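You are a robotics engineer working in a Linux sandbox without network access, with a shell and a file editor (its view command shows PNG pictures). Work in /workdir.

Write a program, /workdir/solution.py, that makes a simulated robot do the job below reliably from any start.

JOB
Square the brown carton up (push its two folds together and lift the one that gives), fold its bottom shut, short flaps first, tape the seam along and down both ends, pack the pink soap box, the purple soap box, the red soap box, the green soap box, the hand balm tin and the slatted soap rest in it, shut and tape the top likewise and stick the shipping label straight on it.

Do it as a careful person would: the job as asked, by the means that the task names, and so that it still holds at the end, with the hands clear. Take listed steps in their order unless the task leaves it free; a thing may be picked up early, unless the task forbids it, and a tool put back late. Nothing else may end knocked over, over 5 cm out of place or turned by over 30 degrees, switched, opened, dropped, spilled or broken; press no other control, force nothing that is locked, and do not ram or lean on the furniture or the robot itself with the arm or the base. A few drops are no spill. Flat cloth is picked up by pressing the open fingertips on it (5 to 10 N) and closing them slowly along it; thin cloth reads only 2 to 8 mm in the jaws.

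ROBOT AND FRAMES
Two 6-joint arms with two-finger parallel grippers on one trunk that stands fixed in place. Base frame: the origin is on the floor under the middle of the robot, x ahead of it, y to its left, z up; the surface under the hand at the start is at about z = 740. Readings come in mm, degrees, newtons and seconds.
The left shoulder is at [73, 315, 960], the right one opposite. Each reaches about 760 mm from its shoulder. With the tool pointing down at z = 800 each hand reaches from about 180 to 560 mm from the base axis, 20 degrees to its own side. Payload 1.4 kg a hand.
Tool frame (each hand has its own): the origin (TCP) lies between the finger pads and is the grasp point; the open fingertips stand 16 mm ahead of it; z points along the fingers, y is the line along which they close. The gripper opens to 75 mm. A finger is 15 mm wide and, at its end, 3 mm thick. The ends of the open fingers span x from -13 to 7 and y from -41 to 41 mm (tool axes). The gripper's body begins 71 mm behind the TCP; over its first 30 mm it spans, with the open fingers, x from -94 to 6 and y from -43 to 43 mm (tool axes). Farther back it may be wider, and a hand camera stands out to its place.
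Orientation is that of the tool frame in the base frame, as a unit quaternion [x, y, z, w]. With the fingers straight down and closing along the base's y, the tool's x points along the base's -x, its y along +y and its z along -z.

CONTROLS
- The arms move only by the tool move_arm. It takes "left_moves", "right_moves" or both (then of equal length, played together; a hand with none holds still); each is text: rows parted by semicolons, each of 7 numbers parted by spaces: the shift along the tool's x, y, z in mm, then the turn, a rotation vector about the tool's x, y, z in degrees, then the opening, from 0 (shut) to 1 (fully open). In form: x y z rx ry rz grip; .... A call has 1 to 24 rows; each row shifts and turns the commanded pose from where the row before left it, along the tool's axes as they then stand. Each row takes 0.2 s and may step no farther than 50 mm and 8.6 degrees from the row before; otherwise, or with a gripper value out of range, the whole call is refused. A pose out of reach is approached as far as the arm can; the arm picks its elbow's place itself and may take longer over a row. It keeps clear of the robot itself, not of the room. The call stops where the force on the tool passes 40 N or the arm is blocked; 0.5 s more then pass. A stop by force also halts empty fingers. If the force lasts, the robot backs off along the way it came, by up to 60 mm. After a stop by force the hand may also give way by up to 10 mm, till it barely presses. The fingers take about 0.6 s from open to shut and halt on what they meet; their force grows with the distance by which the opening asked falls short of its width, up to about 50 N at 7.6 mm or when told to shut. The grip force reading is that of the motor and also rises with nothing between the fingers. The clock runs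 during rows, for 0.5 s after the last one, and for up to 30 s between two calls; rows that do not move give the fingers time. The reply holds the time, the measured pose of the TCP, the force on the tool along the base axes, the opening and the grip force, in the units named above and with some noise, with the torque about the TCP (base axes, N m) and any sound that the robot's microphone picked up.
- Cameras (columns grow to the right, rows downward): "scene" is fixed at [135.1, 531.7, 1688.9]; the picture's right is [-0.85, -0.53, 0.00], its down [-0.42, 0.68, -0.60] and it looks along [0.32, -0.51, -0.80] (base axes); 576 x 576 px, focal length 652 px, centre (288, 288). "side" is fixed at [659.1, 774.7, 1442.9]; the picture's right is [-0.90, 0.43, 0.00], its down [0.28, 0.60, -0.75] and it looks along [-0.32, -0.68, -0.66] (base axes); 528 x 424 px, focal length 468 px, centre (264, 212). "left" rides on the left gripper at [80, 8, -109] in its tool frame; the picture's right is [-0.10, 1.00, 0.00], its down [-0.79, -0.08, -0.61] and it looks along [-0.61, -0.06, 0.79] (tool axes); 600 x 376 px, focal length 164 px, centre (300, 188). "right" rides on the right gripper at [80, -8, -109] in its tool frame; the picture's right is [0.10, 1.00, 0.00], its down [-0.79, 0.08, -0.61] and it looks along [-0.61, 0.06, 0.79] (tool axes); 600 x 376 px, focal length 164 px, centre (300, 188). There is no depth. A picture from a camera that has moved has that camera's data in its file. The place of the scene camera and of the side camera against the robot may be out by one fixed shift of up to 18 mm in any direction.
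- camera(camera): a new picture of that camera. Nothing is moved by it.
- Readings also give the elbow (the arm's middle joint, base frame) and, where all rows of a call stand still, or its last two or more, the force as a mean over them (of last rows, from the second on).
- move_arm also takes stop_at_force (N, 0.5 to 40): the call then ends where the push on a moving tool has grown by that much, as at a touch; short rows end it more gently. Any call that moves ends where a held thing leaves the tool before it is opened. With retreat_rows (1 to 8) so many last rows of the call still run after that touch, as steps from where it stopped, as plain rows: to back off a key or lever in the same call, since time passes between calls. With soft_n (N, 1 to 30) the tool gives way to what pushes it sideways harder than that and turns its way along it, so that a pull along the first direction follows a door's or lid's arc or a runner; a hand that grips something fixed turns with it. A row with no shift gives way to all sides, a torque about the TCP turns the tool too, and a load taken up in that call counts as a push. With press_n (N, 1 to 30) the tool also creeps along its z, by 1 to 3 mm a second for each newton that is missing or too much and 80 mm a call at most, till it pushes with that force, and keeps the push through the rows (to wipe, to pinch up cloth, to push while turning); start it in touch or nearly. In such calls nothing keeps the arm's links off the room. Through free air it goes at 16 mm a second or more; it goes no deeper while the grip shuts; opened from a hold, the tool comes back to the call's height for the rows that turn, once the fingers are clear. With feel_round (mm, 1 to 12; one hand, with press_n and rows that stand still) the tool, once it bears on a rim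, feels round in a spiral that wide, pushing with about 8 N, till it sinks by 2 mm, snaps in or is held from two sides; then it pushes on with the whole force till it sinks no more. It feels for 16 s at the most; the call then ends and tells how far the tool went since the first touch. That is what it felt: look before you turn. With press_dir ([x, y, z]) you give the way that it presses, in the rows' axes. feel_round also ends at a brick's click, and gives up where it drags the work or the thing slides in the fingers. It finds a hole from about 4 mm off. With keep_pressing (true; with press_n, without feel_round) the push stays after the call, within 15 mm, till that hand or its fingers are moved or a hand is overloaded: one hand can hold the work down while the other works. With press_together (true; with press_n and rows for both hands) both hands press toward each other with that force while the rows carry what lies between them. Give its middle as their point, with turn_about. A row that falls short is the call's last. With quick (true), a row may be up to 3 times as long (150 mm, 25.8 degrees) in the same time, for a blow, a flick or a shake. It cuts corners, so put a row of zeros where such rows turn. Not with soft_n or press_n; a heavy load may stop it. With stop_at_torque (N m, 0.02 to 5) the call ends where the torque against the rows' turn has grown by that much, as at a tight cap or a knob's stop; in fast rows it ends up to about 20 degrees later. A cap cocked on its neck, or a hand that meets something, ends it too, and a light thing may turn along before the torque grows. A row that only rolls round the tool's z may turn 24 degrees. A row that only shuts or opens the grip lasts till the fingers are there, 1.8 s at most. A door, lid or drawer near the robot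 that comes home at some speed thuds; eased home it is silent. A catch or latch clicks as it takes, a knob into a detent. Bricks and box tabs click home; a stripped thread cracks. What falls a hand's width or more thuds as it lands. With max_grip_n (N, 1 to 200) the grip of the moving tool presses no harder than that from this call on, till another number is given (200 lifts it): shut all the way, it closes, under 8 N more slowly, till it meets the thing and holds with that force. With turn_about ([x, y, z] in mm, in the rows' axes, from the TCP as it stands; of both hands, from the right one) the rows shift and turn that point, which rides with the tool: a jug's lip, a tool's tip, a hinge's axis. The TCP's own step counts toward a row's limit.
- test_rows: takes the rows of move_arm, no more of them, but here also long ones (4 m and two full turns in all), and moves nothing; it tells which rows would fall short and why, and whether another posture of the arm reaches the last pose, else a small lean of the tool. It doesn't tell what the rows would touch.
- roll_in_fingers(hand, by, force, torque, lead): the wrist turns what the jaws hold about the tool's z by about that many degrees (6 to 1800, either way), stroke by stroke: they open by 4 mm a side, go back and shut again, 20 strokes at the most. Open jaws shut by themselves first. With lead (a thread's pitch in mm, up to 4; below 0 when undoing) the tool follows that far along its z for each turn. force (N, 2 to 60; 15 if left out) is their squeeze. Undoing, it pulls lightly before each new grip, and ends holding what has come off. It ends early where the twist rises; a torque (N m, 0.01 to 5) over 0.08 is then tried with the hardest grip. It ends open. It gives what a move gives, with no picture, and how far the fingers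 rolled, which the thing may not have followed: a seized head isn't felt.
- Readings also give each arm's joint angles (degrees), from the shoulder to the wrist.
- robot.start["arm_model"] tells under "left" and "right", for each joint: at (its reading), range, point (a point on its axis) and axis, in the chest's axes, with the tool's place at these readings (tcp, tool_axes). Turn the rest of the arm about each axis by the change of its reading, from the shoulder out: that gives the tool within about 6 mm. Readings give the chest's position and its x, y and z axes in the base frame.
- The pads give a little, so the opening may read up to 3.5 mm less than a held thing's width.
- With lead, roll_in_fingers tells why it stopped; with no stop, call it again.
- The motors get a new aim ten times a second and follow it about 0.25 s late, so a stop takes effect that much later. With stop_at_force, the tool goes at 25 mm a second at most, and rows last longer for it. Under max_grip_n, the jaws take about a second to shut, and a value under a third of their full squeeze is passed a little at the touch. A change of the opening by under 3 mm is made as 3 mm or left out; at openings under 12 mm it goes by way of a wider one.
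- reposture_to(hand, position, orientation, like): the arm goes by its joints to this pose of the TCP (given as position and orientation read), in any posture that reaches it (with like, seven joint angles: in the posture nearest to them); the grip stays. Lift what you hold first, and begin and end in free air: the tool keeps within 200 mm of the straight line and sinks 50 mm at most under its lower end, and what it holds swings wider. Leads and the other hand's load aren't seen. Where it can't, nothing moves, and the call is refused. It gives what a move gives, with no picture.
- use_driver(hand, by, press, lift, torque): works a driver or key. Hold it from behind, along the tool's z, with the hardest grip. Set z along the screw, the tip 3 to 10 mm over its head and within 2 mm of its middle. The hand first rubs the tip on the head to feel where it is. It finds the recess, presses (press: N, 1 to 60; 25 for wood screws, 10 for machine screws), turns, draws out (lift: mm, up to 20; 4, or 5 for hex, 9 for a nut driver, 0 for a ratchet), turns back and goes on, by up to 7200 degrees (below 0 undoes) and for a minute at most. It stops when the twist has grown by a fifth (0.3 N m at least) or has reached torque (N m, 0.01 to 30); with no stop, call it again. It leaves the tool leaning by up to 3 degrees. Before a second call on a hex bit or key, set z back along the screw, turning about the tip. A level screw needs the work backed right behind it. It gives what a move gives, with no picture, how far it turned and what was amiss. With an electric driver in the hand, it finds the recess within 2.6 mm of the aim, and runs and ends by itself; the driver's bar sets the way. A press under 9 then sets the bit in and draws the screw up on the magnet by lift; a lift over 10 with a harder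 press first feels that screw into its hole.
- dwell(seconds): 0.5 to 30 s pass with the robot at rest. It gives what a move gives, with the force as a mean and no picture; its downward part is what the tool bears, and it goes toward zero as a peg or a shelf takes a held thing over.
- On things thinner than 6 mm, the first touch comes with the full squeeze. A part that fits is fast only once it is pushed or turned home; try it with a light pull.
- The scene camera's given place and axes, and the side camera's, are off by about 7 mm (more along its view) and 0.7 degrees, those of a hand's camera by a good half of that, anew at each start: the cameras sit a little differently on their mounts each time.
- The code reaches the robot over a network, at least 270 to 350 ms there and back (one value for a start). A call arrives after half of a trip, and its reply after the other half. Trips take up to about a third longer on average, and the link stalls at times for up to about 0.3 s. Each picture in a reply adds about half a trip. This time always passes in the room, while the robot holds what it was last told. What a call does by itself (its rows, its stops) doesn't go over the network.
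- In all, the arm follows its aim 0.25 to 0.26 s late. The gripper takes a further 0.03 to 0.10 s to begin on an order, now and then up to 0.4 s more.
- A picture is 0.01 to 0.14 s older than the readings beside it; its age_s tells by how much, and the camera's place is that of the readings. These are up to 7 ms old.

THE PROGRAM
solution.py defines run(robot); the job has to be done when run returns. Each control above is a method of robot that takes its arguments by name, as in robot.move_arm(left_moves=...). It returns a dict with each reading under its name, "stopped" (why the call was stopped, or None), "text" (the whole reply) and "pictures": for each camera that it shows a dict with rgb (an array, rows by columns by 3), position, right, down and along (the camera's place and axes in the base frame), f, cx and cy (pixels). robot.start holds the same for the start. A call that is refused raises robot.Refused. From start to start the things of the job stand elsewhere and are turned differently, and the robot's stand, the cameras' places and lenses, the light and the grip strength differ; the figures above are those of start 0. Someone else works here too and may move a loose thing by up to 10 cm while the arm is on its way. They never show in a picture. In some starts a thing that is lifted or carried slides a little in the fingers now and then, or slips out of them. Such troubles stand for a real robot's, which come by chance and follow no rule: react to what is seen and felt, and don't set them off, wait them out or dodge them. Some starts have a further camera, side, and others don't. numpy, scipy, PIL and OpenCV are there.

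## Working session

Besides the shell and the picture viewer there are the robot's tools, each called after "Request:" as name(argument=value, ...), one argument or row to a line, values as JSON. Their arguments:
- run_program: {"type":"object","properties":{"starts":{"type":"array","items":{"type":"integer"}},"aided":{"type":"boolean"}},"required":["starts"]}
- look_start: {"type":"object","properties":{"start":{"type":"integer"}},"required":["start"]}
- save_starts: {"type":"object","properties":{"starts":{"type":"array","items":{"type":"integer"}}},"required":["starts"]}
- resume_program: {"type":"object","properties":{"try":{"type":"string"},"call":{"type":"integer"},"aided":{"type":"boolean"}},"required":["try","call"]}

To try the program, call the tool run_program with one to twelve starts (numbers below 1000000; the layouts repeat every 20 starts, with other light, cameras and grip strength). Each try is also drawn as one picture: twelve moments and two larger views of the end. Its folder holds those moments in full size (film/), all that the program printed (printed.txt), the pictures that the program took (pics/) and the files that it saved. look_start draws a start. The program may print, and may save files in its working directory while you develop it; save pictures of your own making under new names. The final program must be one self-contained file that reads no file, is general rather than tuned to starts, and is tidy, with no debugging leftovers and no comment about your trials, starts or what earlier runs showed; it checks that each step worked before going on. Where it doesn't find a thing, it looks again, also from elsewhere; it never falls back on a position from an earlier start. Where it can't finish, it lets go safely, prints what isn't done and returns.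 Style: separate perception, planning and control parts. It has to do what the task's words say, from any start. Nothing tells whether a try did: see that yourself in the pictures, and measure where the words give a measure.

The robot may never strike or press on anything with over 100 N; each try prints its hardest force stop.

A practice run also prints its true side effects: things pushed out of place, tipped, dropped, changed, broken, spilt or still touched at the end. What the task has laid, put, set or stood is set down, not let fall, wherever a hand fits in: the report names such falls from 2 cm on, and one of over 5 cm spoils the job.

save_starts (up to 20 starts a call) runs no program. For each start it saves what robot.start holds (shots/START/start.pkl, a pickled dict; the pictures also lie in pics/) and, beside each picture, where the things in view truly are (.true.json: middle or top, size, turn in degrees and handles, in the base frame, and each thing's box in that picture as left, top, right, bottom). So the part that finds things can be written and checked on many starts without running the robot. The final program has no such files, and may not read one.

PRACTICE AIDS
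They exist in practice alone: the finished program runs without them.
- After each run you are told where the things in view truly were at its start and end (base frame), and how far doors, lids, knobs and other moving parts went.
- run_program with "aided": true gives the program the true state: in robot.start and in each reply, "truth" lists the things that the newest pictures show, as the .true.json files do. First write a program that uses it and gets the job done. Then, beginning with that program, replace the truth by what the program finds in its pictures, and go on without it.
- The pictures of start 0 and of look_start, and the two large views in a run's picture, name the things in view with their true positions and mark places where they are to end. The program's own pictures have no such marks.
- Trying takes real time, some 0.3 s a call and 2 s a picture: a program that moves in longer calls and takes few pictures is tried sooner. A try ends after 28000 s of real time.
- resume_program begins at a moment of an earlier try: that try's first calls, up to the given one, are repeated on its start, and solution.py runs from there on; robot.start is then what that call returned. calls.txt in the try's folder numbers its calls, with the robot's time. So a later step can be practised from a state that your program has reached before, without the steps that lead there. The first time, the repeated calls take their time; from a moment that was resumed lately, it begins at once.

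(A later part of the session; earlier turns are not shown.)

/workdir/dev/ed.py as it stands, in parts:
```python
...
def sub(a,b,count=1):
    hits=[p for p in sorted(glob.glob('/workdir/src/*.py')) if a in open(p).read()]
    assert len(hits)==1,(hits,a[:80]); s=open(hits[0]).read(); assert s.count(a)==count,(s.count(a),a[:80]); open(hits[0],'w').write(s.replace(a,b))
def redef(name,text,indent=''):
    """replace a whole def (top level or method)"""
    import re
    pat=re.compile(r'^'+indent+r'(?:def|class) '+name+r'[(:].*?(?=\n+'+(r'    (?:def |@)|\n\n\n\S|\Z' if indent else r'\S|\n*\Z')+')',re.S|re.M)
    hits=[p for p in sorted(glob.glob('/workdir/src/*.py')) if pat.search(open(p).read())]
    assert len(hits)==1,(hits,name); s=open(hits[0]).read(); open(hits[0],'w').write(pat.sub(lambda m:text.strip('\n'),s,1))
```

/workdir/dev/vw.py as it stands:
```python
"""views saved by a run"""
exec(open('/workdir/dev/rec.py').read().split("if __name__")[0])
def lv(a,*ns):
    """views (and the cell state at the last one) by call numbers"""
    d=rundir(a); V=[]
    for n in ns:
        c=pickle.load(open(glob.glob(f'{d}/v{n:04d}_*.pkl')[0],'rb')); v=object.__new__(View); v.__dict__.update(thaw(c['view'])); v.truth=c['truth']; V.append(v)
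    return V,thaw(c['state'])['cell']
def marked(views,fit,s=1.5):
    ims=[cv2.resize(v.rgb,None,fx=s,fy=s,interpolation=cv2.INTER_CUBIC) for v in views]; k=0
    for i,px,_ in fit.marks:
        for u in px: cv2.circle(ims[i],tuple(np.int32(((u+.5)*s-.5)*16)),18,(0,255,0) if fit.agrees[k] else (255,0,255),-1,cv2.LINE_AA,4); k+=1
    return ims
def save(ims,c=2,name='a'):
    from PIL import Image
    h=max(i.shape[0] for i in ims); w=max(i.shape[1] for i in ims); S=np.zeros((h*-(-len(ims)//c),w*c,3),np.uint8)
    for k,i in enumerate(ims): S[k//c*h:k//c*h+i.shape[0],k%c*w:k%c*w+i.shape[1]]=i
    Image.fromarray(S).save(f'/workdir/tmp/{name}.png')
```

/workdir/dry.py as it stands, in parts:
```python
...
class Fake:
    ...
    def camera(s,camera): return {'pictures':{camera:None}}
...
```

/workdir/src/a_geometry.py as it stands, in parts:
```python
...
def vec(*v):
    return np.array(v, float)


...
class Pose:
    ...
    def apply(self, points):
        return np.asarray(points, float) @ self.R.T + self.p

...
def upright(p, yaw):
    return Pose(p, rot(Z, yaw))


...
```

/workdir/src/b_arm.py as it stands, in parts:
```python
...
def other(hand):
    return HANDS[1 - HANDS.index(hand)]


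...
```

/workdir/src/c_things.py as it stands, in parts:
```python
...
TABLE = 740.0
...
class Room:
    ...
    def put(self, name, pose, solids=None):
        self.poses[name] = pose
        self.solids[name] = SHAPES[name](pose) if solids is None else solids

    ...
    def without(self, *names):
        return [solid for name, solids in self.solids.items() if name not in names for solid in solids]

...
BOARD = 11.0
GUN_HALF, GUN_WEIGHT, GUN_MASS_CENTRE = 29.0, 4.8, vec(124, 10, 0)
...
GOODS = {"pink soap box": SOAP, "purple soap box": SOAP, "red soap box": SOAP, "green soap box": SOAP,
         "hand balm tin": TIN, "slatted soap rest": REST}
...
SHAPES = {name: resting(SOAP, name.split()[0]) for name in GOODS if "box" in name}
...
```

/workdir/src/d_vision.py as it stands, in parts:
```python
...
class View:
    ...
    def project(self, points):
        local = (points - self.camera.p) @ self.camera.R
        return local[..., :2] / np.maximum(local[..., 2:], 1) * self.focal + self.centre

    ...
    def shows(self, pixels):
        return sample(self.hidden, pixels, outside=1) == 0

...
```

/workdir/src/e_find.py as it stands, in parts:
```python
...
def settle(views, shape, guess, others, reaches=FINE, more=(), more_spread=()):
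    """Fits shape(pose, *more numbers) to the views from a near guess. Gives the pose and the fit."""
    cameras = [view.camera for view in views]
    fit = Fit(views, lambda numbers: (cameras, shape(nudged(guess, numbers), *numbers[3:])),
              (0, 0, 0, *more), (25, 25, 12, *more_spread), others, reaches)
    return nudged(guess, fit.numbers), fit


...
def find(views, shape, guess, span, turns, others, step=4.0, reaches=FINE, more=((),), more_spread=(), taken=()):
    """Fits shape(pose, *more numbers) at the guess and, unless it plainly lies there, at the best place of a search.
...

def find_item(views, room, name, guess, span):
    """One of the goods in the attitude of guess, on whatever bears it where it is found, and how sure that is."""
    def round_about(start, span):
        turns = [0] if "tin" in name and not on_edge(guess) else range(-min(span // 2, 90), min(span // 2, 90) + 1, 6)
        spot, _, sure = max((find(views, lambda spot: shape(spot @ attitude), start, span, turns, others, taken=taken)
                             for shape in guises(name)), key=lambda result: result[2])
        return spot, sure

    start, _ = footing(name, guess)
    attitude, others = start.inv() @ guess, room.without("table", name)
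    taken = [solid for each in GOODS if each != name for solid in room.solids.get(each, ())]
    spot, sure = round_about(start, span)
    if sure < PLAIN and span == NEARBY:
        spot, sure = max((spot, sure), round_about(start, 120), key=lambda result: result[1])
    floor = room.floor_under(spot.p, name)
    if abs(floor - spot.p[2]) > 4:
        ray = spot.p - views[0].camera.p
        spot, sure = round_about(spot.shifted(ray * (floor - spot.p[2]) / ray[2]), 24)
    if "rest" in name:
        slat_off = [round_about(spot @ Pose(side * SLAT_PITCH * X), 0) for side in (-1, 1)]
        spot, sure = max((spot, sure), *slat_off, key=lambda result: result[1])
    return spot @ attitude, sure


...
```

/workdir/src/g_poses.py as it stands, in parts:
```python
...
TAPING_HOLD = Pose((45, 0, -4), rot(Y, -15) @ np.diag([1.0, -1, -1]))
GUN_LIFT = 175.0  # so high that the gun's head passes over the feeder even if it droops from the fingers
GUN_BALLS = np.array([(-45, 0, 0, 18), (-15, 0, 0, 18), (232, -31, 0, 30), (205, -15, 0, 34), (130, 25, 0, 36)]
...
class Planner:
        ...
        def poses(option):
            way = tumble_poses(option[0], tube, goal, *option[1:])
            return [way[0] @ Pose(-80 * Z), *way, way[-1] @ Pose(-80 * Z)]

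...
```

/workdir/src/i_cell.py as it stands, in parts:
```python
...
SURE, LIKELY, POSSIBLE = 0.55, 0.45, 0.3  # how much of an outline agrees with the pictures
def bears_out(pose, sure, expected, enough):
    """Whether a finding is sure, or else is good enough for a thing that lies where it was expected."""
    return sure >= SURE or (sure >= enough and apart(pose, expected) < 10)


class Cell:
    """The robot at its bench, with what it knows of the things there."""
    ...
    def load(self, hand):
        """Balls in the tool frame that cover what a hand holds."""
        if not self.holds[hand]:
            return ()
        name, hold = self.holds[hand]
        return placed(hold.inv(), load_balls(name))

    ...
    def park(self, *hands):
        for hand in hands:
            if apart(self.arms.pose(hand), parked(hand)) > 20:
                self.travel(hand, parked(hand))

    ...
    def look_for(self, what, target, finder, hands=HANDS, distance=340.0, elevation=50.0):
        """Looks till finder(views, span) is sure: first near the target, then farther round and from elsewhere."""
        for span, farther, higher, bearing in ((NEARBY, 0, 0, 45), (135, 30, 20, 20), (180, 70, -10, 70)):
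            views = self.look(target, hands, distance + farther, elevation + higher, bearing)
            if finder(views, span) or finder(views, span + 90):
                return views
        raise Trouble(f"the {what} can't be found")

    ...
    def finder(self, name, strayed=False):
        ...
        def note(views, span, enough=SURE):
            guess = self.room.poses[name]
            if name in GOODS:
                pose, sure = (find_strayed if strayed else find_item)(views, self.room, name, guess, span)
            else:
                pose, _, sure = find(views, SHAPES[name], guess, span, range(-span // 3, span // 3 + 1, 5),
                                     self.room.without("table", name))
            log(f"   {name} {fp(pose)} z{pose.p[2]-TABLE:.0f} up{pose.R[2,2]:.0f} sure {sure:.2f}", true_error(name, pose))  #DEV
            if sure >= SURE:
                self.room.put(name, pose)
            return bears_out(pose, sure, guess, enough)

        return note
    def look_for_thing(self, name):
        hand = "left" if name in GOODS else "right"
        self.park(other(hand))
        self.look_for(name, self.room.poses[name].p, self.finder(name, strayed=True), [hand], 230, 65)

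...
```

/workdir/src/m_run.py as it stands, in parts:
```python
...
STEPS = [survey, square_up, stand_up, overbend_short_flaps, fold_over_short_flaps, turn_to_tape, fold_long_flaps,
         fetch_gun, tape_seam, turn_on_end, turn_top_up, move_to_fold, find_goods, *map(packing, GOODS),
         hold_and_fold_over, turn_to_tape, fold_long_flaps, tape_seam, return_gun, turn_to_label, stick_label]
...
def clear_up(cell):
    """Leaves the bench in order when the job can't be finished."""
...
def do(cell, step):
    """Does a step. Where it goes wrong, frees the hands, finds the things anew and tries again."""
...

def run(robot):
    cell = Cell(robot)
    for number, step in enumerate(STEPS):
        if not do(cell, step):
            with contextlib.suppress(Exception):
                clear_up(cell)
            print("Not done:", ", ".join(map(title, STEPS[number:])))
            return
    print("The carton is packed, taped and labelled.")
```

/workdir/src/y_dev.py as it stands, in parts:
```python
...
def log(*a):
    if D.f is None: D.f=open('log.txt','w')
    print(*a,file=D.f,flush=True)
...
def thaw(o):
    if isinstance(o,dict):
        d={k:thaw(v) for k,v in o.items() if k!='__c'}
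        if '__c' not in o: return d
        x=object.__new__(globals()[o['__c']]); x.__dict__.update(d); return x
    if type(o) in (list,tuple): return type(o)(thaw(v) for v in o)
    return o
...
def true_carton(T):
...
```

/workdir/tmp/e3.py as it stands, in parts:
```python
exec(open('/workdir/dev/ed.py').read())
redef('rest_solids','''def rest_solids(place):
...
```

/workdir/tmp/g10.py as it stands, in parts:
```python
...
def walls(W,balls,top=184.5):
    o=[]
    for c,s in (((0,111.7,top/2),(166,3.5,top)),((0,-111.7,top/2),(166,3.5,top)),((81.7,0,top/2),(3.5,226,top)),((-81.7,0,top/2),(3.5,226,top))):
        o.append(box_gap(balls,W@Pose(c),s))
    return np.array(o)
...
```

```bash
cd /workdir; ./lg 91 106 "== 25" | grep -v "^ standing\|TRUE  " | cut -c1-200; sed -n 330,403p src/k_steps.py
```

```text
#### 091_start106
== 25 stick_label [663] t=1297.7 real 1698
 feeder (429,-462,18.2) z86 up1 sure 0.51 err [-0.4 3 0.2] z86
 feeder (429,-462,18.2) z86 up1 sure 0.50 err [-0.4 2.9 0.2] z86
 feeder (427,-464,17.9) z86 up1 sure 0.48 err [-1.6 1 -0.1] z86
 feeder (427,-464,17.9) z86 up1 sure 0.47 err [-1.6 1.1 -0.1] z86
 feeder (428,-462,17.5) z86 up1 sure 0.49 err [-0.6 3.3 -0.5] z86
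 feeder (428,-462,17.4) z86 up1 sure 0.51 err [-0.6 3.4 -0.6] z86
!! [670] Trouble("the feeder can't be found") ['stick_label:2482', 'peel_label:2438', 'look_for_thing:1713']
 [671] TRUE trouble (425,5,-63.8) z52 up[57 0.1 0 ] flaps ? 90 90 ? shear None
 [676] TRUE (425,5,-63.8) z52 up[57 0 0] flaps 90 90 90 90 shear 89.9
 feeder (428,-462,18.3) z86 up1 sure 0.52 err [-0.7 2.6 0.3] z86
 feeder (428,-462,18.2) z86 up1 sure 0.51 err [-0.7 2.7 0.2] z86
 feeder (428,-463,17.9) z86 up1 sure 0.48 err [-1.1 1.6 -0.1] z86
 feeder (428,-463,17.8) z86 up1 sure 0.48 err [-1.1 1.9 -0.2] z86
 feeder (429,-461,17.3) z86 up1 sure 0.41 err [-0.2 4.1 -0.7] z86
 feeder (429,-461,17.6) z86 up1 sure 0.44 err [-0.1 3.8 -0.4] z86
!! [683] Trouble("the feeder can't be found") ['stick_label:2482', 'peel_label:2438', 'look_for_thing:1713']
 [684] TRUE trouble (425,5,-63.8) z52 up[57 0.1 0 ] flaps ? 90 90 ? shear None
 [689] TRUE (425,5,-63.8) z52 up[57 0 0] flaps 90 90 90 90 shear 89.9
 feeder (428,-462,18.1) z86 up1 sure 0.50 err [-0.7 3.1 0.1] z86
 feeder (428,-462,18.3) z86 up1 sure 0.50 err [-0.6 2.9 0.3] z86
 feeder (428,-463,17.8) z86 up1 sure 0.49 err [-1.4 2.1 -0.2] z86
 feeder (428,-463,17.7) z86 up1 sure 0.49 err [-1.4 2.2 -0.3] z86
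 feeder (428,-461,17.5) z86 up1 sure 0.48 err [-0.6 3.8 -0.5] z86
 feeder (428,-461,17.7) z86 up1 sure 0.51 err [-0.6 3.5 -0.3] z86
!! [696] Trouble("the feeder can't be found") ['stick_label:2482', 'peel_label:2438', 'look_for_thing:1713']
 [697] TRUE trouble (425,5,-63.8) z52 up[57 0.1 0 ] flaps ? 90 90 ? shear None
 [702] TRUE (425,5,-63.8) z52 up[57 0 0] flaps 90 90 90 90 shear 89.9
 feeder (428,-462,18.1) z86 up1 sure 0.56 err [-0.6 3.2 0.1] z86
 [711] pinched tip [-45 4.1 9.6] w0.0 label [0.8 -2.5 7 ] yaw -0.1 tilt 0 z [826.0, 840.0]
 tight from right wall 4 lay_label
 [718] TRUE (425,4,-63.7) z52 up[57 -0 -0] flaps 90 90 90 90 shear 89.9
 [721] down tip [-45.4 3.2 9.9] w0.0 label [3.3 -1.1 7.5] yaw -1.4 tilt 1 z [844.0, 860.0]
 [732] end tip [-136.5 2.7 54.9] w14.0 label [1.9 -1.6 1.5] yaw -1.4 tilt 0 z [845.0, 847.0]
 [736] TRUE (428,7,-64.0) z52 up[57 0 -0.1] flaps 90 90 90 90 shear 89.9
 label (412,27,27.0) z104 up1 sure 0.75 
== END [739] t=1450.8 real 1883
    """Pushes the shut carton round, till the right hand can bring the label in along its seam."""
    arms, carton = cell.arms, cell.carton
    (yaw, *_), ease = cell.plan.labelling(carton)
    log("   label plan", yaw, _, f"{ease:.2f}")  #DEV
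    for hand in HANDS:
        cell.travel(hand, beside_wall(carton, hand, 14, carton.top + 50), 0)
    cell.confirm("carton", cell.note_standing, HANDS)
    turned = [carton.at(upright(carton.place.p, part)) for part in np.linspace(carton.place.yaw, yaw, 7)]
    cell.carton_may_be = turned[3::3]
    arms.move({hand: beside_wall(carton, hand, 14, carton.top - 25) for hand in HANDS}, step=20)
    arms.move({hand: [beside_wall(each, hand, -4, carton.top - 25) for each in turned] for hand in HANDS}, step=12)
    arms.move({hand: [beside_wall(turned[-1], hand, 14, carton.top + up) for up in (-25, 40)] for hand in HANDS}, step=20)
    cell.set_standing(turned[-1])
    cell.look_at_carton()


def peel_label(cell, tilt, skew):
    arms = cell.arms
    cell.look_for_thing("feeder")
    label = cell.room.poses["feeder"]
    cell.travel("right", label_pinch(label, tilt, skew, -30), 30)
    arms.approach("right", label_pinch(label, tilt, skew, -10), label_pinch(label, tilt, skew), step=10)
    cell.pinch("right", "label", -1, 2.5)
    cell.hold("right", "label", label_pinch(Pose(), tilt, skew))
    log_label(cell, "pinched", label)  #DEV
    arms.go("right", [label_pinch(label.shifted(up * Z), tilt, skew, depth) for up, depth in ((10, 3), (30, -27))], step=7)
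    arms.go("right", label_pinch(label.shifted(90 * Z), tilt, skew, -47), step=20)


def lay_label(cell, side):
    """Brings the label over the carton, presses its far half on with the left fingers, and lets go of the near one."""
    arms, (_, hold) = cell.arms, cell.holds["right"]
    spot = label_spot(cell.carton, side)
    cell.travel("right", spot.shifted(80 * Z) @ hold)
    cell.travel("left", on_label(spot, 85, 0, 110), 0)
    cell.confirm("carton", cell.note_standing, HANDS)
    spot = label_spot(cell.carton, side)
    arms.go("right", [spot.shifted(up * Z) @ hold for up in (40, 7)], step=10)
    log_label(cell, "down", spot)  #DEV
    arms.go("left", on_label(spot, 35, 0, 50))
    arms.go("left", [on_label(spot, 35, 0, 0), on_label(spot, 35, 0, 0, 8)], step=10)
    cell.release("right", 14, spot)
    holding_pose = arms.aim("right")
    arms.go("right", [holding_pose.shifted(spot.R @ away) for away in ((-15, 0, 3), (-40, 0, 10))], step=6)
    arms.go("right", holding_pose.shifted(spot.R @ (-90, 0, 50)), step=20)
    arms.go("left", [on_label(spot, 35, 0, 0), on_label(spot, 35, 0, 20)], step=15)


def press_label(cell):
    arms, spot = cell.arms, cell.room.poses["label"]
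    for x in (0, -40):
        arms.go("left", [on_label(spot, x, 0, *press) for press in ((20, 0), (0, 0), (0, 8), (0, 0), (20, 0))], step=15)
    arms.go("left", on_label(spot, -40, 0, 70))
    log_label(cell, "end", spot)  #DEV


def stick_label(cell):
    if "label" not in cell.room.solids:
        if not cell.holds["right"] and cell.plan.labelling(cell.carton, [cell.carton.place.yaw])[1] < -0.2:
            turn_to_label(cell)
        (_, side, tilt, skew), _ = cell.plan.labelling(cell.carton, [cell.carton.place.yaw])
        if not cell.holds["right"]:
            peel_label(cell, tilt, skew)
        lay_label(cell, side)
        press_label(cell)
    views = cell.look_at_carton()
    cell.park(*HANDS)
    if not cell.finder("label")(views, NEARBY) and not cell.finder("label")(views, 135):
        cell.room.remove("label")
        raise Trouble("the label isn't on the carton")
    if abs(wrap(cell.room.poses["label"].yaw - cell.carton.place.yaw, 90)) > 5:
        print("The label isn't straight.")
```

```bash
cd /workdir; ls runs/091_start106/v06[6-7]*; grep -h "^   feeder" runs/09[01]*/log.txt runs/08[49]*/log.txt | awk '{print $6}' | sort | tr '\n' ' '; cat > tmp/t.py <<'E'
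exec(open('/workdir/dev/vw.py').read())
ims=[]
for n in (666,668,670):
    V,c=lv('91_106',n)
    room=c['room']
    pose,fit=settle(V,SHAPES['feeder'],room.poses['feeder'],room.without('table','feeder'))
    print(fit.share); ims+=marked(V,fit)
save(ims)
E
python3 tmp/t.py; sed -n '/^def feeder_solids/,/^$/p' src/c_things.py; sed -n '/^class Fit/,/^def /p' src/d_vision.py
```

```text
runs/091_start106/v0661_l.pkl
runs/091_start106/v0662_r.pkl
runs/091_start106/v0666_r.pkl
runs/091_start106/v0668_r.pkl
runs/091_start106/v0670_r.pkl
runs/091_start106/v0675_l.pkl
runs/091_start106/v0676_r.pkl
runs/091_start106/v0679_r.pkl
0.41 0.44 0.47 0.48 0.48 0.48 0.48 0.49 0.49 0.49 0.50 0.50 0.50 0.51 0.51 0.51 0.51 0.52 0.56 0.60 0.62 0.69 0.69 0.73 0.74 0.74 0.75 0.75 0.75 0.76 0.77 0.78 0.79 0.80 0.81 0.84 0.91 0.5109489051094891
0.47619047619047616
0.5084745762711864
def feeder_solids(label):
    return label_solids(label) + [Solid(label @ Pose((30, 0, -FEEDER_HEIGHT / 2 - 0.5)), (110, 120, FEEDER_HEIGHT), "dark")]

class Fit:
    """Adjusts a model's numbers till its outline lies on the views' edges.
    model(numbers) gives the views' camera poses and the solids; spread says how far each number may be off."""

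    EDGE_NOISE = 2.0  # pixels, as neighbouring points err alike
    CAMERA_PLAY = vec(0.002, 0.002, 0.002, 0.6, 0.6, 0.6)  # radians and mm

    def __init__(self, views, model, usual, spread, others, reaches, start=None, play=1.0):
        self.views, self.model, self.others = views, model, others
        usual, spread = np.array(usual, float), np.array(spread, float)
        count = len(usual)
        scale = np.r_[spread, np.tile(self.CAMERA_PLAY * play, len(views))]
        off = np.zeros(len(scale))
        off[:count] = 0 if start is None else (start - usual) / spread
        cameras, solids = model(usual + spread * off[:count])
        poses = cameras + [solid.pose for solid in solids]
        motions = []
        for change in np.diag(spread) * 0.01:
            cameras, solids = model(usual + spread * off[:count] + change)
            motions.append(twists(poses, cameras + [solid.pose for solid in solids]) * 100)
        self.motions = np.stack(motions, axis=2)
        for reach in reaches:
            slopes, misses, plain = self._measure(usual + spread * off[:count], off * scale, reach, scale)
            step = np.zeros(len(off))
            for softness in (reach / 2, reach / 3, reach / 4, reach / 5):
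                weights = plain / (1 + ((misses - slopes @ step) / max(softness, 0.6)) ** 2) / self.EDGE_NOISE ** 2
                normal = slopes.T @ (slopes * weights[:, None]) + np.eye(len(off))
                step = np.linalg.solve(normal, slopes.T @ (weights * misses) - off)
            off += step
        self.numbers = usual + spread * off[:count]
        self.doubt = spread * np.sqrt(np.diag(np.linalg.inv(normal))[:count])
        self.agrees = (np.abs(misses - slopes @ step) < 1.2) & (plain > 0.5)
        self.share = self.agrees.sum() / max(len(self.agrees), 15)

    def _measure(self, numbers, values, reach, scale):
        (cameras, solids), count = self.model(numbers), len(numbers)
        stuffs = np.array([solid.stuff or "" for solid in solids])
        slopes, misses, plain, self.marks = [np.zeros((0, len(values)))], [[]], [[]], []
        for i, (view, camera) in enumerate(zip(self.views, cameras)):
            own = slice(count + 6 * i, count + 6 * i + 6)
            kept, view.camera = view.camera, Pose(camera.p + values[own][3:],
                                                  from_rotvec(np.degrees(values[own][:3])) @ camera.R)
            points, normals, owners = outline(view, solids, self.others)
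            if len(points):
                pixels = view.project(points)
                miss, how = match_edges(view, pixels, normals, stuffs[owners], reach)
                across = np.c_[normals * view.focal, -((pixels - view.centre) * normals).sum(axis=1)]
                pull = across @ view.camera.R.T / view.depth(points)[:, None]
                slope = np.zeros((len(points), len(values)))
                motion = self.motions[len(cameras) + owners] - self.motions[i]
                slope[:, :count] = np.einsum("ni,nik->nk", np.c_[np.cross(points, pull), pull], motion)
                slope[:, own] = -np.c_[np.cross(points - view.camera.p, pull), pull] * scale[own]
                slopes.append(slope)
                misses.append(miss)
                plain.append(how)
                self.marks.append((i, pixels, owners))
            view.camera = kept
        return np.vstack(slopes), np.concatenate(misses), np.concatenate(plain)


def nudged(pose, numbers):
```

View /workdir/tmp/a.png

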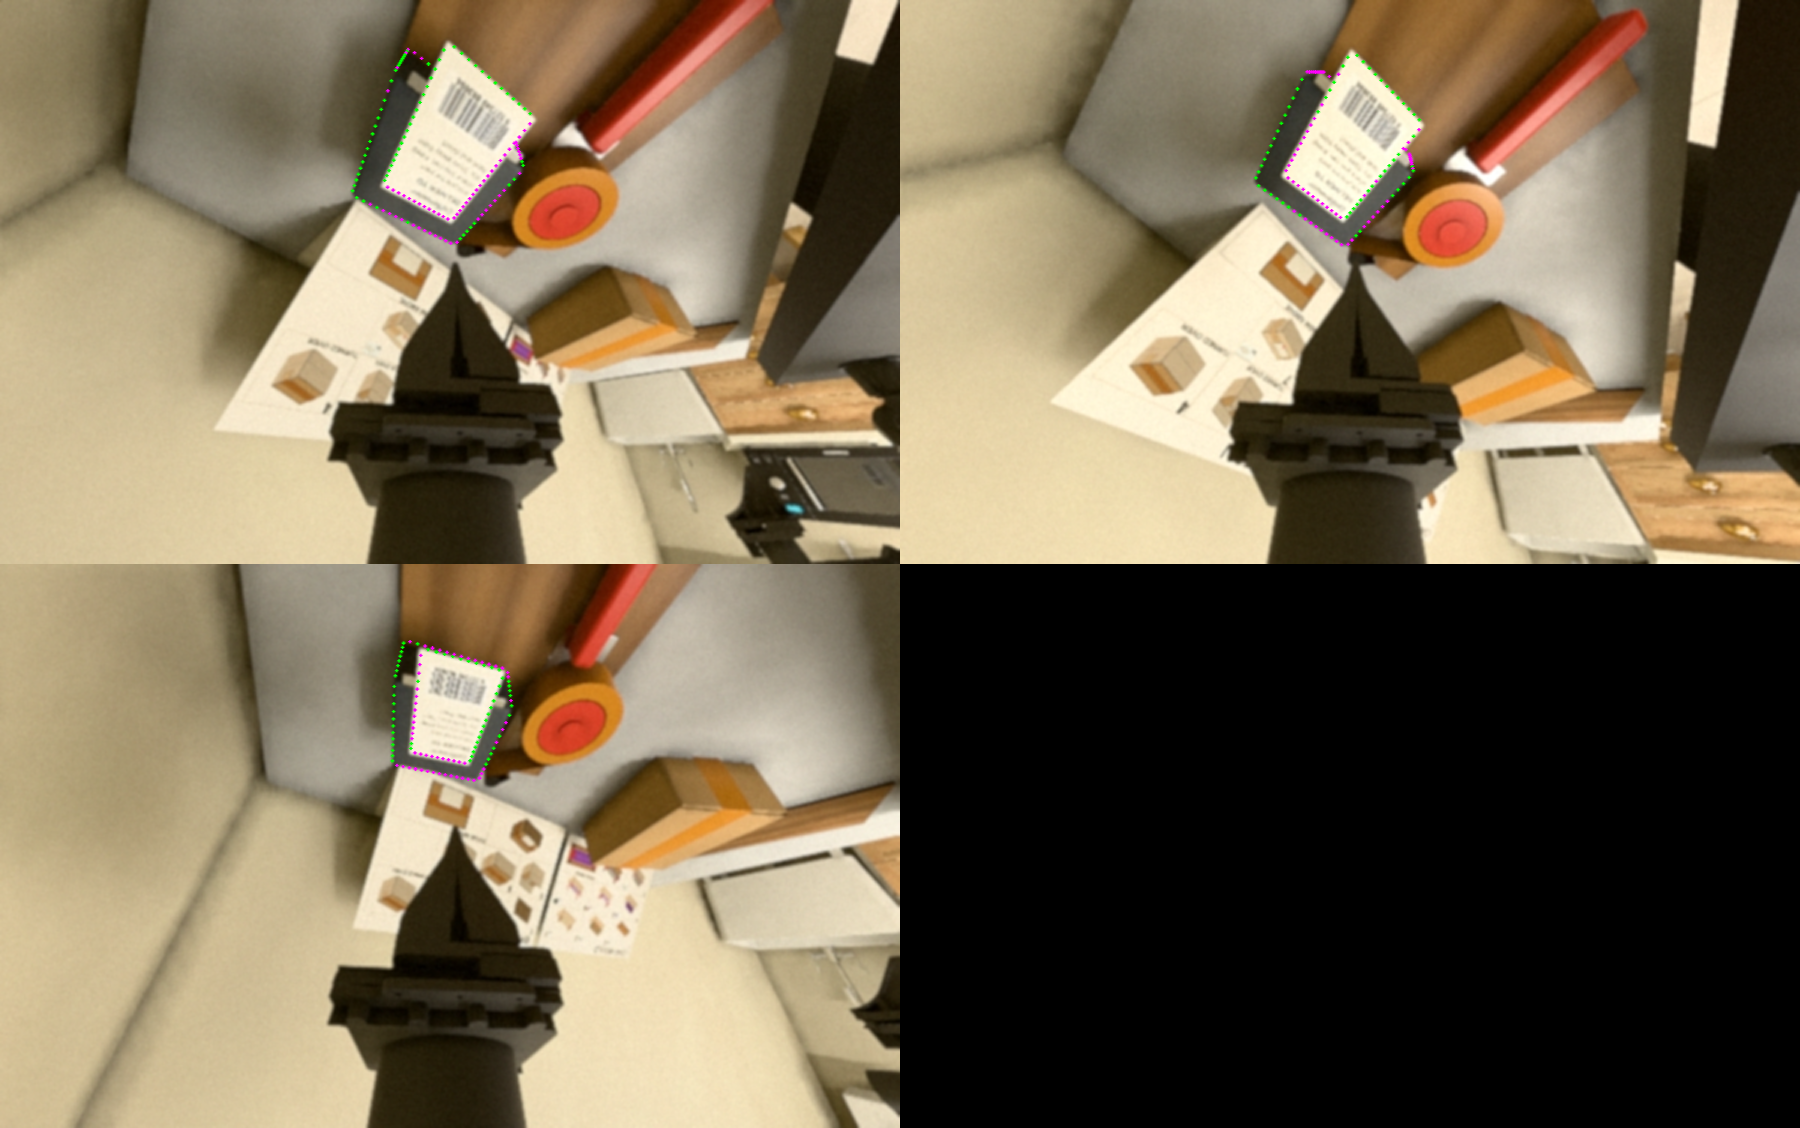

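```bash
cd /workdir; sed -n 1,40p src/j_steps.py; grep -h "feeder (.*carton (" runs/09[01]*/log.txt | sed 's/.*feeder/feeder/;s/carton.*//' ; for r in runs/09[01]*; do sed -n 2,3p $r/log.txt | cut -c1-120; done; grep -h "^   label (" runs/0{89,90,91}*/log.txt | awk '{print $6}' | sort | tr '\n' ' '; grep -h "^   tape \[" runs/09[01]*/log.txt | python3 -c "
import sys,re
print(sorted(min(map(float,re.findall(r'-?\d+\.?\d*',l))) for l in sys.stdin))"
```

```text
# --------------------------------------------------------------------------------------
# Control: the steps of the job
# --------------------------------------------------------------------------------------
def survey(cell):
    """Looks over the bench from many postures, to find the things and how the arms truly stand."""
    cell.room.solids["unknown"] = [Solid(Pose((450, 0, TABLE + 55)), (700, 1400, 90)),
                                   Solid(Pose((700, 0, 900), rot(Y, SHEET_LEAN)), (100, 900, 500))]
    cell.park("left")
    views = []
    for hand in reversed(HANDS):
        for pose in survey_poses(hand):
            cell.travel(hand, pose, 0)
            views.append(cell.view(hand))
        cell.park(hand)
    cell.room.remove("unknown")
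    sure = map_bench(views, cell.arms.model, cell.room)
    log("   sure", np.array(sure) * 10); log_things(cell)  #DEV
    if min(sure) < 0.3:
        raise Trouble("not all things on the bench can be made out")
    cell.shear, cell.gun_home = FLAT_SHEAR, cell.room.poses["gun"]


def look_at_lying(cell, shears):
    middle = cell.room.poses["carton"](0, -80 * cos(cell.shear), 80 * sin(cell.shear))
    cell.look_for("carton", middle, functools.partial(cell.note_carton, shears=shears))
    return cell.room.poses["carton"]


def slide_flat(cell):
    """Draws the flat carton under two fingertips to where there is room to open it."""
    arms = cell.arms
    for _ in range(3):
        flat = cell.room.poses["carton"]
        goal = cell.plan.opening_place(flat)
        log("   slide to", fp(goal))  #DEV
        if apart(goal, flat) < 1:
            return
        for hand in HANDS:
            cell.travel(hand, on_flat(flat, hand, 90), 0)
        cell.confirm("carton", cell.note_lying, HANDS)
feeder (480,-469,-11.8) err [-3.6 -0.8  0.2] 
feeder (427,-464,3.6) err [-1.4  0.9 -0.4] 
feeder (430,-466,18.0) err [ 0.9 -2.1 -0. ] 
feeder (428,-466,10.3) err [-1.2  0.6 -0.7] 
feeder (478,-449,5.1) err [-0.1 -0.5  0.1] 
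feeder (472,-471,-3.1) err [ 1.7 -0.8 -0.1] 
feeder (375,-524,-10.5) err [ 2.2 -2.7  0.5] 
feeder (378,-495,-8.1) err [ 4.3 -2.6 -1.1] 
feeder (399,-461,-10.4) err [-0.1 -0.6 -0.4] 
feeder (495,-463,-5.3) err [-0.9  0.2 -0.3] 
feeder (430,-466,17.8) err [ 0.8 -2.5 -0.2] 
feeder (477,-448,5.0) err [-0.5 -0.5 -0. ] 
feeder (375,-524,-10.4) err [ 1.9 -2.8  0.6] 
feeder (378,-494,-8.1) err [ 4.  -2.1 -1.1] 
feeder (399,-461,-10.5) err [-0.  -0.8 -0.5] 
feeder (533,-462,2.3) err [-2.9 -1.6 -0.7] 
feeder (517,-463,-5.8) err [-4.2  0.6 -0.8] 
feeder (437,-424,-9.3) err [-2.7 -0.5  0.7] 
feeder (541,-509,9.8) err [-2.8  1.  -1.2] 
feeder (544,-474,-1.5) err [ 2.4  0.1 -0.5] 
feeder (507,-478,8.6) err [-1.6 -0.2 -1.4] 
feeder (497,-479,6.9) err [-5.7  1.3 -1.1] 
   sure [9.6 6.1 6.5 7.5 5.9]
   gun (379,-324,-11.6) err [-4.  -1.1  0.4] feeder (480,-469,-11.8) err [-3.6 -0.8  0.2] carton (388,51,-7.2) err [-3.4
   sure [9.5 6.7 8.5 7.7 4.4]
   gun (288,-353,4.7) err [-2.1  1.6  0.7] feeder (427,-464,3.6) err [-1.4  0.9 -0.4] carton (371,51,-0.1) err [-1.4  0.
   sure [9.1 5.2 8.2 8.5 6.4]
   gun (269,-392,18.7) err [ 1.3 -2.5  0.7] feeder (430,-466,18.0) err [ 0.9 -2.1 -0. ] carton (314,63,3.5) err [-2.  -1
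   sure [9.5 6.1 8.  9.1 7.2]
   gun (276,-373,12.0) err [-2.1  1.7  1. ] feeder (428,-466,10.3) err [-1.2  0.6 -0.7] carton (291,28,-7.0) err [-1.6  
   sure [9.4 6.8 8.3 8.2 5.1]
   gun (336,-341,6.0) err [-0.6  0.   1. ] feeder (478,-449,5.1) err [-0.1 -0.5  0.1] carton (361,50,0.9) err [-1.8 -0.6
   sure [9.6 6.2 8.  7.5 5. ]
   gun (346,-345,-2.3) err [-0.6 -1.6  0.7] feeder (472,-471,-3.1) err [ 1.7 -0.8 -0.1] carton (395,52,3.7) err [-4.9 -1
   sure [9.3 6.  8.6 8.3 5.9]
   gun (269,-381,-9.5) err [ 2.3 -2.4  1.5] feeder (375,-524,-10.5) err [ 2.2 -2.7  0.5] carton (303,5,-2.7) err [-0.2 -
   sure [9.2 6.6 8.5 9.5 5.6]
   gun (264,-360,-6.1) err [ 2.6 -3.8  0.9] feeder (378,-495,-8.1) err [ 4.3 -2.6 -1.1] carton (314,22,-2.2) err [-0.7 -
   sure [9.4 7.1 8.3 8.  6.8]
   gun (290,-320,-9.1) err [-0.8  0.3  0.9] feeder (399,-461,-10.4) err [-0.1 -0.6 -0.4] carton (289,29,-6.3) err [ 1.5 
   sure [9.5 7.3 7.6 8.3 5.8]
   gun (374,-333,-4.0) err [-2.1  0.5  1. ] feeder (495,-463,-5.3) err [-0.9  0.2 -0.3] carton (388,22,8.1) err [-1.1  0
   sure [9.1 4.9 8.1 8.5 6.4]
   gun (268,-391,18.8) err [ 0.4 -1.   0.8] feeder (430,-466,17.8) err [ 0.8 -2.5 -0.2] carton (314,63,3.6) err [-2.  -1
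   sure [9.5 6.6 8.4 7.8 5.3]
   gun (336,-341,6.0) err [-0.6 -0.   1. ] feeder (477,-448,5.0) err [-0.5 -0.5 -0. ] carton (361,50,0.9) err [-1.5 -0.6
   sure [9.3 6.2 8.4 8.4 5.9]
   gun (269,-381,-9.5) err [ 2.4 -2.4  1.5] feeder (375,-524,-10.4) err [ 1.9 -2.8  0.6] carton (303,5,-2.6) err [-0.4 -
   sure [9.1 6.4 8.2 9.3 5.5]
   gun (263,-360,-6.0) err [ 2.3 -3.6  1. ] feeder (378,-494,-8.1) err [ 4.  -2.1 -1.1] carton (314,23,-2.3) err [-0.9 -
   sure [9.5 6.9 8.3 8.1 6.8]
   gun (290,-320,-9.1) err [-0.6  0.2  0.9] feeder (399,-461,-10.5) err [-0.  -0.8 -0.5] carton (289,29,-6.3) err [ 1.4 
   sure [9.6 7.5 7.6 8.4 6.7]
   gun (395,-348,3.6) err [-4.6 -1.   0.6] feeder (533,-462,2.3) err [-2.9 -1.6 -0.7] carton (392,35,2.7) err [-3.3 -0.1
   sure [9.5 8.1 7.7 8.2 5.9]
   gun (397,-333,-4.6) err [-5.9 -0.6  0.4] feeder (517,-463,-5.8) err [-4.2  0.6 -0.8] carton (385,61,1.7) err [-3.2  0
   sure [9.4 6.1 7.5 7.3 5.1]
   gun (328,-283,-9.8) err [-4.5  0.8  0.2] feeder (437,-424,-9.3) err [-2.7 -0.5  0.7] carton (369,100,-0.0) err [-3.3 
   sure [9.3 6.7 8.3 7.5 5.2]
   gun (389,-415,11.1) err [-5.   2.3  0.1] feeder (541,-509,9.8) err [-2.8  1.  -1.2] carton (391,-36,0.8) err [-2.8  1
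   sure [9.7 5.3 7.5 7.5 5.1]
   gun (414,-351,-0.2) err [-1.4  0.8  0.8] feeder (544,-474,-1.5) err [ 2.4  0.1 -0.5] carton (404,24,0.0) err [-2.5  1
   sure [9.3 5.2 8.5 7.7 6.1]
   gun (356,-381,10.0) err [-3.9  1.5 -0. ] feeder (507,-478,8.6) err [-1.6 -0.2 -1.4] carton (395,60,-4.8) err [-4.1  0
   sure [9.6 7.1 8.2 7.8 4.9]
   gun (352,-374,7.3) err [-5.7  4.  -0.7] feeder (497,-479,6.9) err [-5.7  1.3 -1.1] carton (387,19,0.4) err [-3.8  1.8
0.69 0.75 0.81 0.86 0.87 0.87 0.97 1.00 1.00 1.00 1.00 1.00 1.00 1.00 1.00 1.00 1.00 1.00 [31.0, 32.0, 32.0, 34.0, 34.0, 34.0, 35.0, 35.0, 35.0, 35.0, 36.0, 36.0, 36.0, 36.0, 36.0, 36.0, 36.0, 36.0, 36.0, 36.0, 36.0, 36.0, 36.0, 36.0, 37.0, 37.0, 37.0, 37.0, 38.0, 38.0, 38.0, 38.0, 38.0, 38.0, 38.0, 38.0, 39.0, 39.0, 39.0, 39.0]
```

```bash
cd /workdir; cat > tmp/e.py <<'E'
exec(open('/workdir/dev/ed.py').read())
sub("GUN_LIFT = 175.0","GUN_LIFT = 165.0")
sub("""            else:
                pose, _, sure = find(views, SHAPES[name], guess, span, range(-span // 3, span // 3 + 1, 5),
                                     self.room.without("table", name))
""","""            else:
                pose, sure = (find_gun if name == "gun" else find_level)(views, self.room, name, guess, span)
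""")
sub("""            if sure >= SURE:
                self.room.put(name, pose)
            return bears_out(pose, sure, guess, enough)
""","""            found = bears_out(pose, sure, guess, enough)
            if found and (strayed or sure >= SURE):
                self.room.put(name, pose)
            return found
""")
redef("look_for_thing","""    def look_for_thing(self, name, enough=SURE):
        hand = "left" if name in GOODS else "right"
        self.park(other(hand))
        finder = functools.partial(self.finder(name, strayed=True), enough=enough)
        self.look_for(name, self.room.poses[name].p, finder, [hand], 230, 65)
""",'    ')
sub("""    cell.look_for_thing("feeder")""","""    cell.look_for_thing("feeder", POSSIBLE)""")
sub('''def find_item(views, room, name, guess, span):''','''def find_level(views, room, name, guess, span):
    """A thing that lies as high as guess, and how sure that is."""
    pose, _, sure = find(views, SHAPES[name], guess, span, range(-span // 3, span // 3 + 1, 5), room.without("table", name))
    return pose, sure


def find_gun(views, room, name, guess, span):
    """The gun on its board or on the bare table, and how sure that is."""
    found = []
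    for floor in (TABLE + BOARD, TABLE):
        found.append(find_level(views, room, name, upright((*guess.p[:2], floor + GUN_HALF), guess.yaw), span))
        if found[0][1] > 0.6:
            break
    return max(found, key=lambda result: result[1] + 0.08 * (result is found[0]))


def find_item(views, room, name, guess, span):''')
redef("run",'''def run(robot):
    cell, undone = Cell(robot), []
    for step in STEPS:
        if undone not in ([], [return_gun]) or not do(cell, step):
            undone.append(step)
    if undone:
        with contextlib.suppress(Exception):
            clear_up(cell)
        print("Not done:", ", ".join(map(title, undone)))
    else:
        print("The carton is packed, taped and labelled.")
''')
E
cat dev/ed.py; python3 tmp/e.py; git status 2>/dev/null | head -1; tail -16 src/m_run.py; grep -n "^def run" src/*.py; ./mk; ./dr 2>&1 | cut -c1-200 | grep "^[0-9]" | sed 's/fold_long_f m-0 g99 a27 | fetch_gun m-0 g9to a[0-9]* | tape_seam m-0//'
```

```text
import glob
def sub(a,b,count=1):
    hits=[p for p in sorted(glob.glob('/workdir/src/*.py')) if a in open(p).read()]
    assert len(hits)==1,(hits,a[:80]); s=open(hits[0]).read(); assert s.count(a)==count,(s.count(a),a[:80]); open(hits[0],'w').write(s.replace(a,b))
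def redef(name,text,indent=''):
    """replace a whole def (top level or method)"""
    import re
    pat=re.compile(r'^'+indent+r'(?:def|class) '+name+r'[(:].*?(?=\n+'+(r'    (?:def |@)|\n\n\n\S|\Z' if indent else r'\S|\n*\Z')+')',re.S|re.M)
    hits=[p for p in sorted(glob.glob('/workdir/src/*.py')) if pat.search(open(p).read())]
    assert len(hits)==1,(hits,name); s=open(hits[0]).read(); open(hits[0],'w').write(pat.sub(lambda m:text.strip('\n'),s,1))
    return False


def title(step):
    return step.__name__.replace("_", " ")


def run(robot):
    cell = Cell(robot)
    for number, step in enumerate(STEPS):
        if not do(cell, step):
                clear_up(cell)
            print("Not done:", ", ".join(map(title, STEPS[number:])))
            return
    print("The carton is packed, taped and labelled.")
src/k_steps.py:159:def run_tape(cell):
src/m_run.py:92:def run(robot):
src/y_dev.py:109:def run(robot):
0 |  g2to a20 | tape_seam m10 g1to a18 | 507s
1 |  g1to a20 | tape_seam m10 g1to a18 | 511s
2 |  g2to a20 | tape_seam m-0 g2to a15 | 529s
3 |  g1to a20 | tape_seam m10 g1to a18 | 510s
4 | tape_seam m8 g2to a20 | tape_seam m10 g2to a15 | stick_label m4 g-3fe a61 | 516s
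5 |  g1to a20 | tape_seam m10 g2to a18 | stick_label m2 g-3la a57 | 509s
6 | tape_seam m10 g1to a19 | tape_seam m10 g1to a15 | 528s
7 | square_up m10 g0ro a94 | tape_seam m10 g1to a19 | tape_seam m10 g1to a15 | 543s
8 |  g0to a20 | tape_seam m10 g0to a15 | stick_label m3 g-3la a57 | 508s
9 |  g1to a16 | tape_seam m10 g1to a15 | 520s
10 |  g1to a20 | tape_seam m10 g1to a15 | 507s
11 |  g1to a20 | tape_seam m10 g1to a18 | return_gun m3 g9to a99 | 515s
12 |  g1to a20 | tape_seam m10 g2to a18 | 515s
13 |  g1to a16 | tape_seam m10 g1to a18 | 508s
14 | tape_seam m10 g2to a19 | tape_seam m9 g2to a15 | 534s
15 |  g2to a20 | pack the sl m13 g5go a90 | tape_seam m10 g1to a18 | 507s
16 | tape_seam m10 g2to a23 | tape_seam m10 g-4ro a19 | turn_to_lab m13 g49ro a4 | stick_label m10 g-3la a11 | 543s
17 | square_up m10 g-1ro a93 | stand_up m5 g1ro a99 | tape_seam m10 g2to a19 | tape_seam m10 g2to a15 | 535s
18 |  g1to a16 | tape_seam m10 g1to a18 | 509s
19 |  g1to a20 | tape_seam m10 g1to a18 | 518sTraceback (most recent call last):
  File "/workdir/tmp/e.py", line 41, in <module>
    redef("run",'''def run(robot):
    ~~~~~^^^^^^^^^^^^^^^^^^^^^^^^^
        cell, undone = Cell(robot), []
        ^^^^^^^^^^^^^^^^^^^^^^^^^^^^^^
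    ...<8 lines>...
            print("The carton is packed, taped and labelled.")
            ^^^^^^^^^^^^^^^^^^^^^^^^^^^^^^^^^^^^^^^^^^^^^^^^^^
    ''')
    ^^^^
  File "<string>", line 10, in redef
AssertionError: (['/workdir/src/m_run.py', '/workdir/src/y_dev.py'], 'run')
```

```bash
cd /workdir; cat > tmp/e.py <<'E'
exec(open('/workdir/dev/ed.py').read())
sub('''    cell = Cell(robot)
    for number, step in enumerate(STEPS):
        if not do(cell, step):
            with contextlib.suppress(Exception):
                clear_up(cell)
            print("Not done:", ", ".join(map(title, STEPS[number:])))
            return
    print("The carton is packed, taped and labelled.")''','''    cell, undone = Cell(robot), []
    for step in STEPS:
        if undone not in ([], [return_gun]) or not do(cell, step):
            undone.append(step)
    if undone:
        with contextlib.suppress(Exception):
            clear_up(cell)
        print("Not done:", ", ".join(map(title, undone)))
    else:
        print("The carton is packed, taped and labelled.")
''')
E
python3 tmp/e.py; ./mk; cat > dev/ends.py <<'E'
"""python3 dev/ends.py RUN: the carton at the end of each start, from the last two hand views"""
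import sys
exec(open('/workdir/dev/vw.py').read())
ims=[]
for d in sorted(glob.glob(f'/workdir/runs/{int(sys.argv[1]):03d}_start*')):
    fs=sorted(glob.glob(d+'/v*.pkl'))[-2:]
    for f in fs:
        c=pickle.load(open(f,'rb')); v=object.__new__(View); v.__dict__.update(thaw(c['view'])); k=thaw(c['state'])['cell']['room'].poses['carton']
        u=v.project(k(0,0,60)[None])[0]; M=np.array([[2,0,150-2*u[0]],[0,2,140-2*u[1]]],float)
        im=cv2.warpAffine(v.rgb,M,(300,280),flags=cv2.INTER_CUBIC); cv2.putText(im,d.split('start')[-1],(4,18),0,.6,(255,0,0),2); ims.append(im)
save(ims,6)
E
python3 dev/ends.py 91
```

```text
(no output)
```

View /workdir/tmp/a.png

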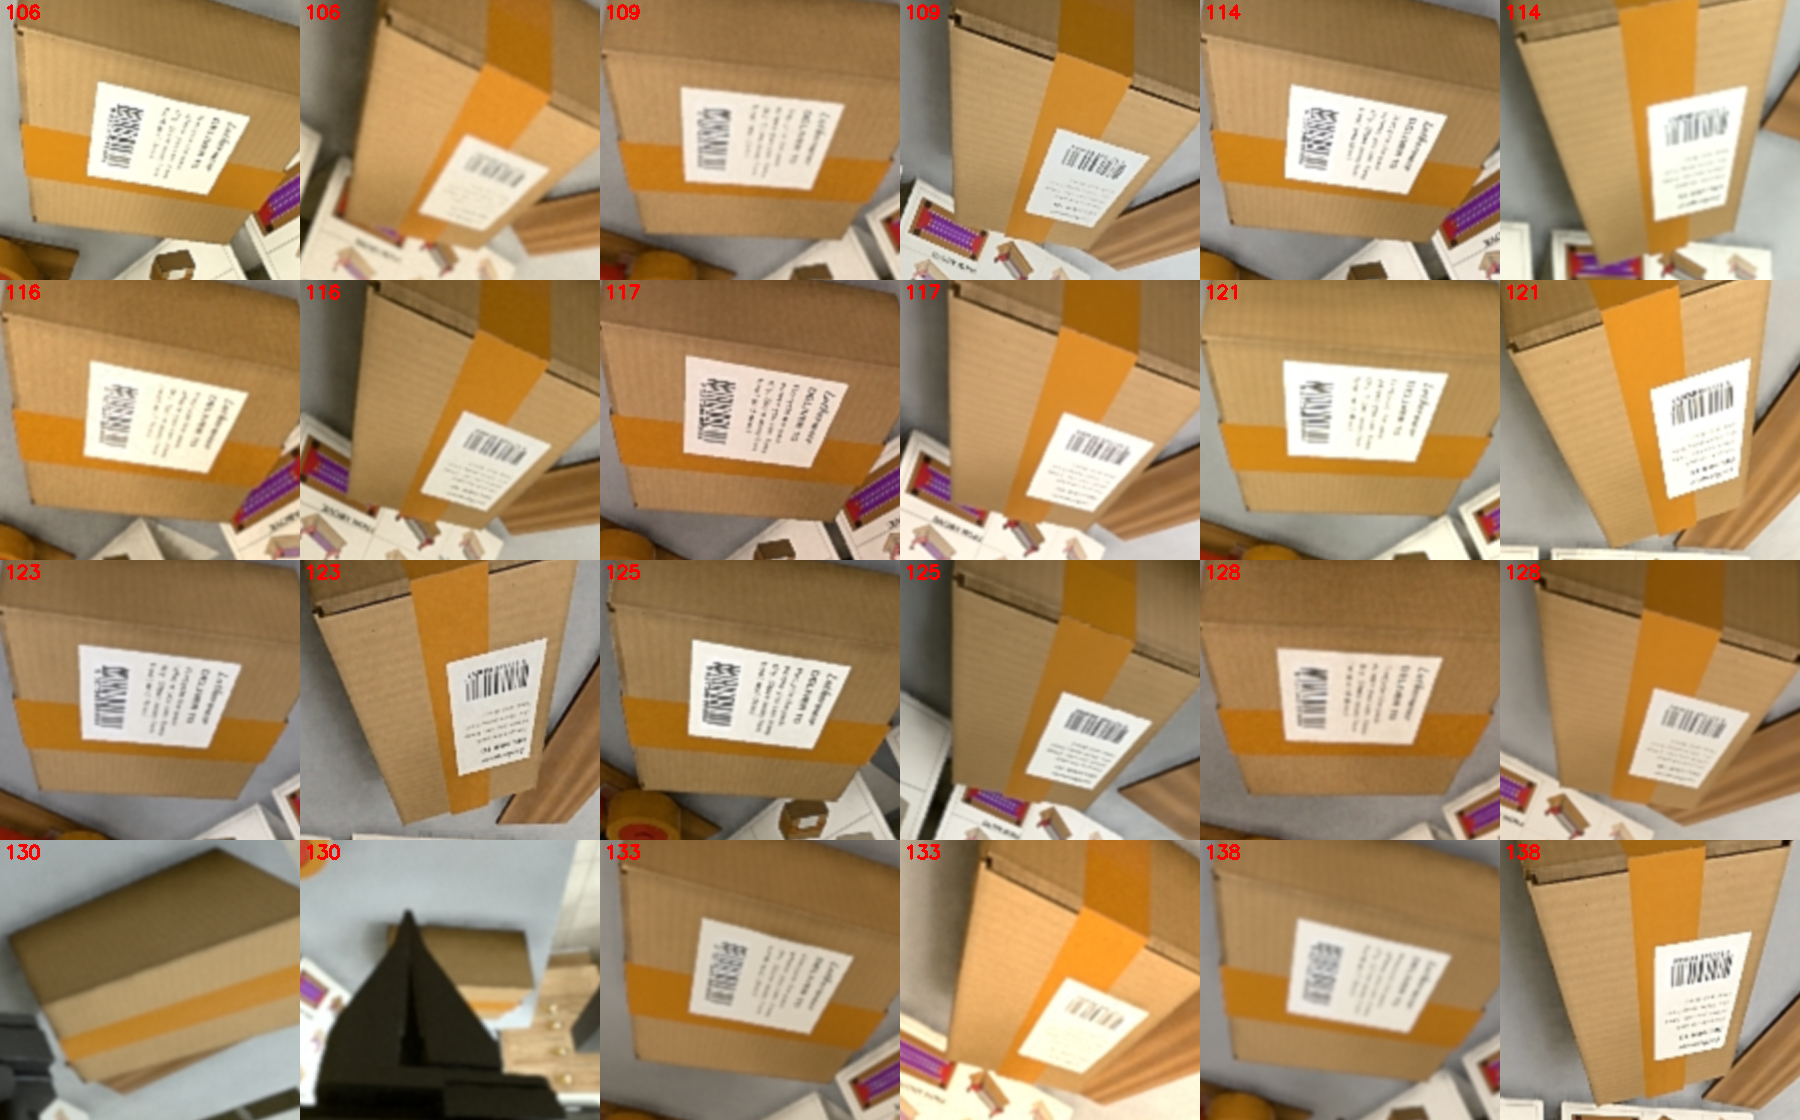

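```bash
cd /workdir; cat > dev/walls.py <<'E'
"""python3 dev/walls.py RUN: both end walls and the top, rectified from the best view after the top was taped; bottom after its taping"""
import sys
exec(open('/workdir/dev/vw.py').read())
def load(f):
    c=pickle.load(open(f,'rb')); v=object.__new__(View); v.__dict__.update(thaw(c['view'])); v.truth=c['truth']; v.step=c['step']; v.cell=thaw(c['state'])['cell']; return v
def face(V,centre,u,w,size,n):
    best=None
    for v in V:
        C=true_carton(v.truth) if v.truth else None
        k=v.cell['carton']; P=k.place
        c=P(*centre); ray=v.camera.p-c; s=(P.R@n)@ray/np.linalg.norm(ray)**2*300
        a,b=np.meshgrid(np.arange(size[0])-size[0]/2,np.arange(size[1])-size[1]/2)
        pts=P.apply((vec(*centre)+a[...,None]*u+b[...,None]*w).reshape(-1,3)); px=v.project(pts)
        s*=v.shows(px[::37]).mean()**3
        if best is None or s>best[0]: best=(s,v,px.reshape(*a.shape,2).astype(np.float32))
    return cv2.remap(best[1].rgb,best[2][...,0],best[2][...,1],cv2.INTER_CUBIC)
ims=[]
for d in sorted(glob.glob(f'/workdir/runs/{int(sys.argv[1]):03d}_start*')):
    log_=open(d+'/log.txt').read(); import re
    at={int(m[1]):int(m[2]) for m in re.finditer(r'== (\d+) \S+.*?\[(\d+)\]',log_)}
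    fs={int(f[-10:-6]):f for f in glob.glob(d+'/v*.pkl')}
    if 23 not in at: continue
    B=[load(f) for n,f in sorted(fs.items()) if at[9]-4<=n<at[10]-6]; B=[v for v in B if type(v.cell['carton']).__name__=='Carton']
    T=[load(f) for n,f in sorted(fs.items()) if n>=at[23]-4]
    row=[]
    for V in (B,T):
        top=V[0].cell['carton'].top
        row+=[face(V,(0,s*113.5,top-52),-s*X,-Z,(180,124),s*Y) for s in (-1,1)]
        row+=[cv2.resize(face(V,(0,0,top),Y,X,(250,180),Z),(172,124))]
    im=np.hstack(row).copy(); cv2.putText(im,d.split('start')[-1],(4,18),0,.6,(255,0,0),2); ims.append(im)
save(ims,1)
E
python3 dev/walls.py 91
```

```text
(no output)
```

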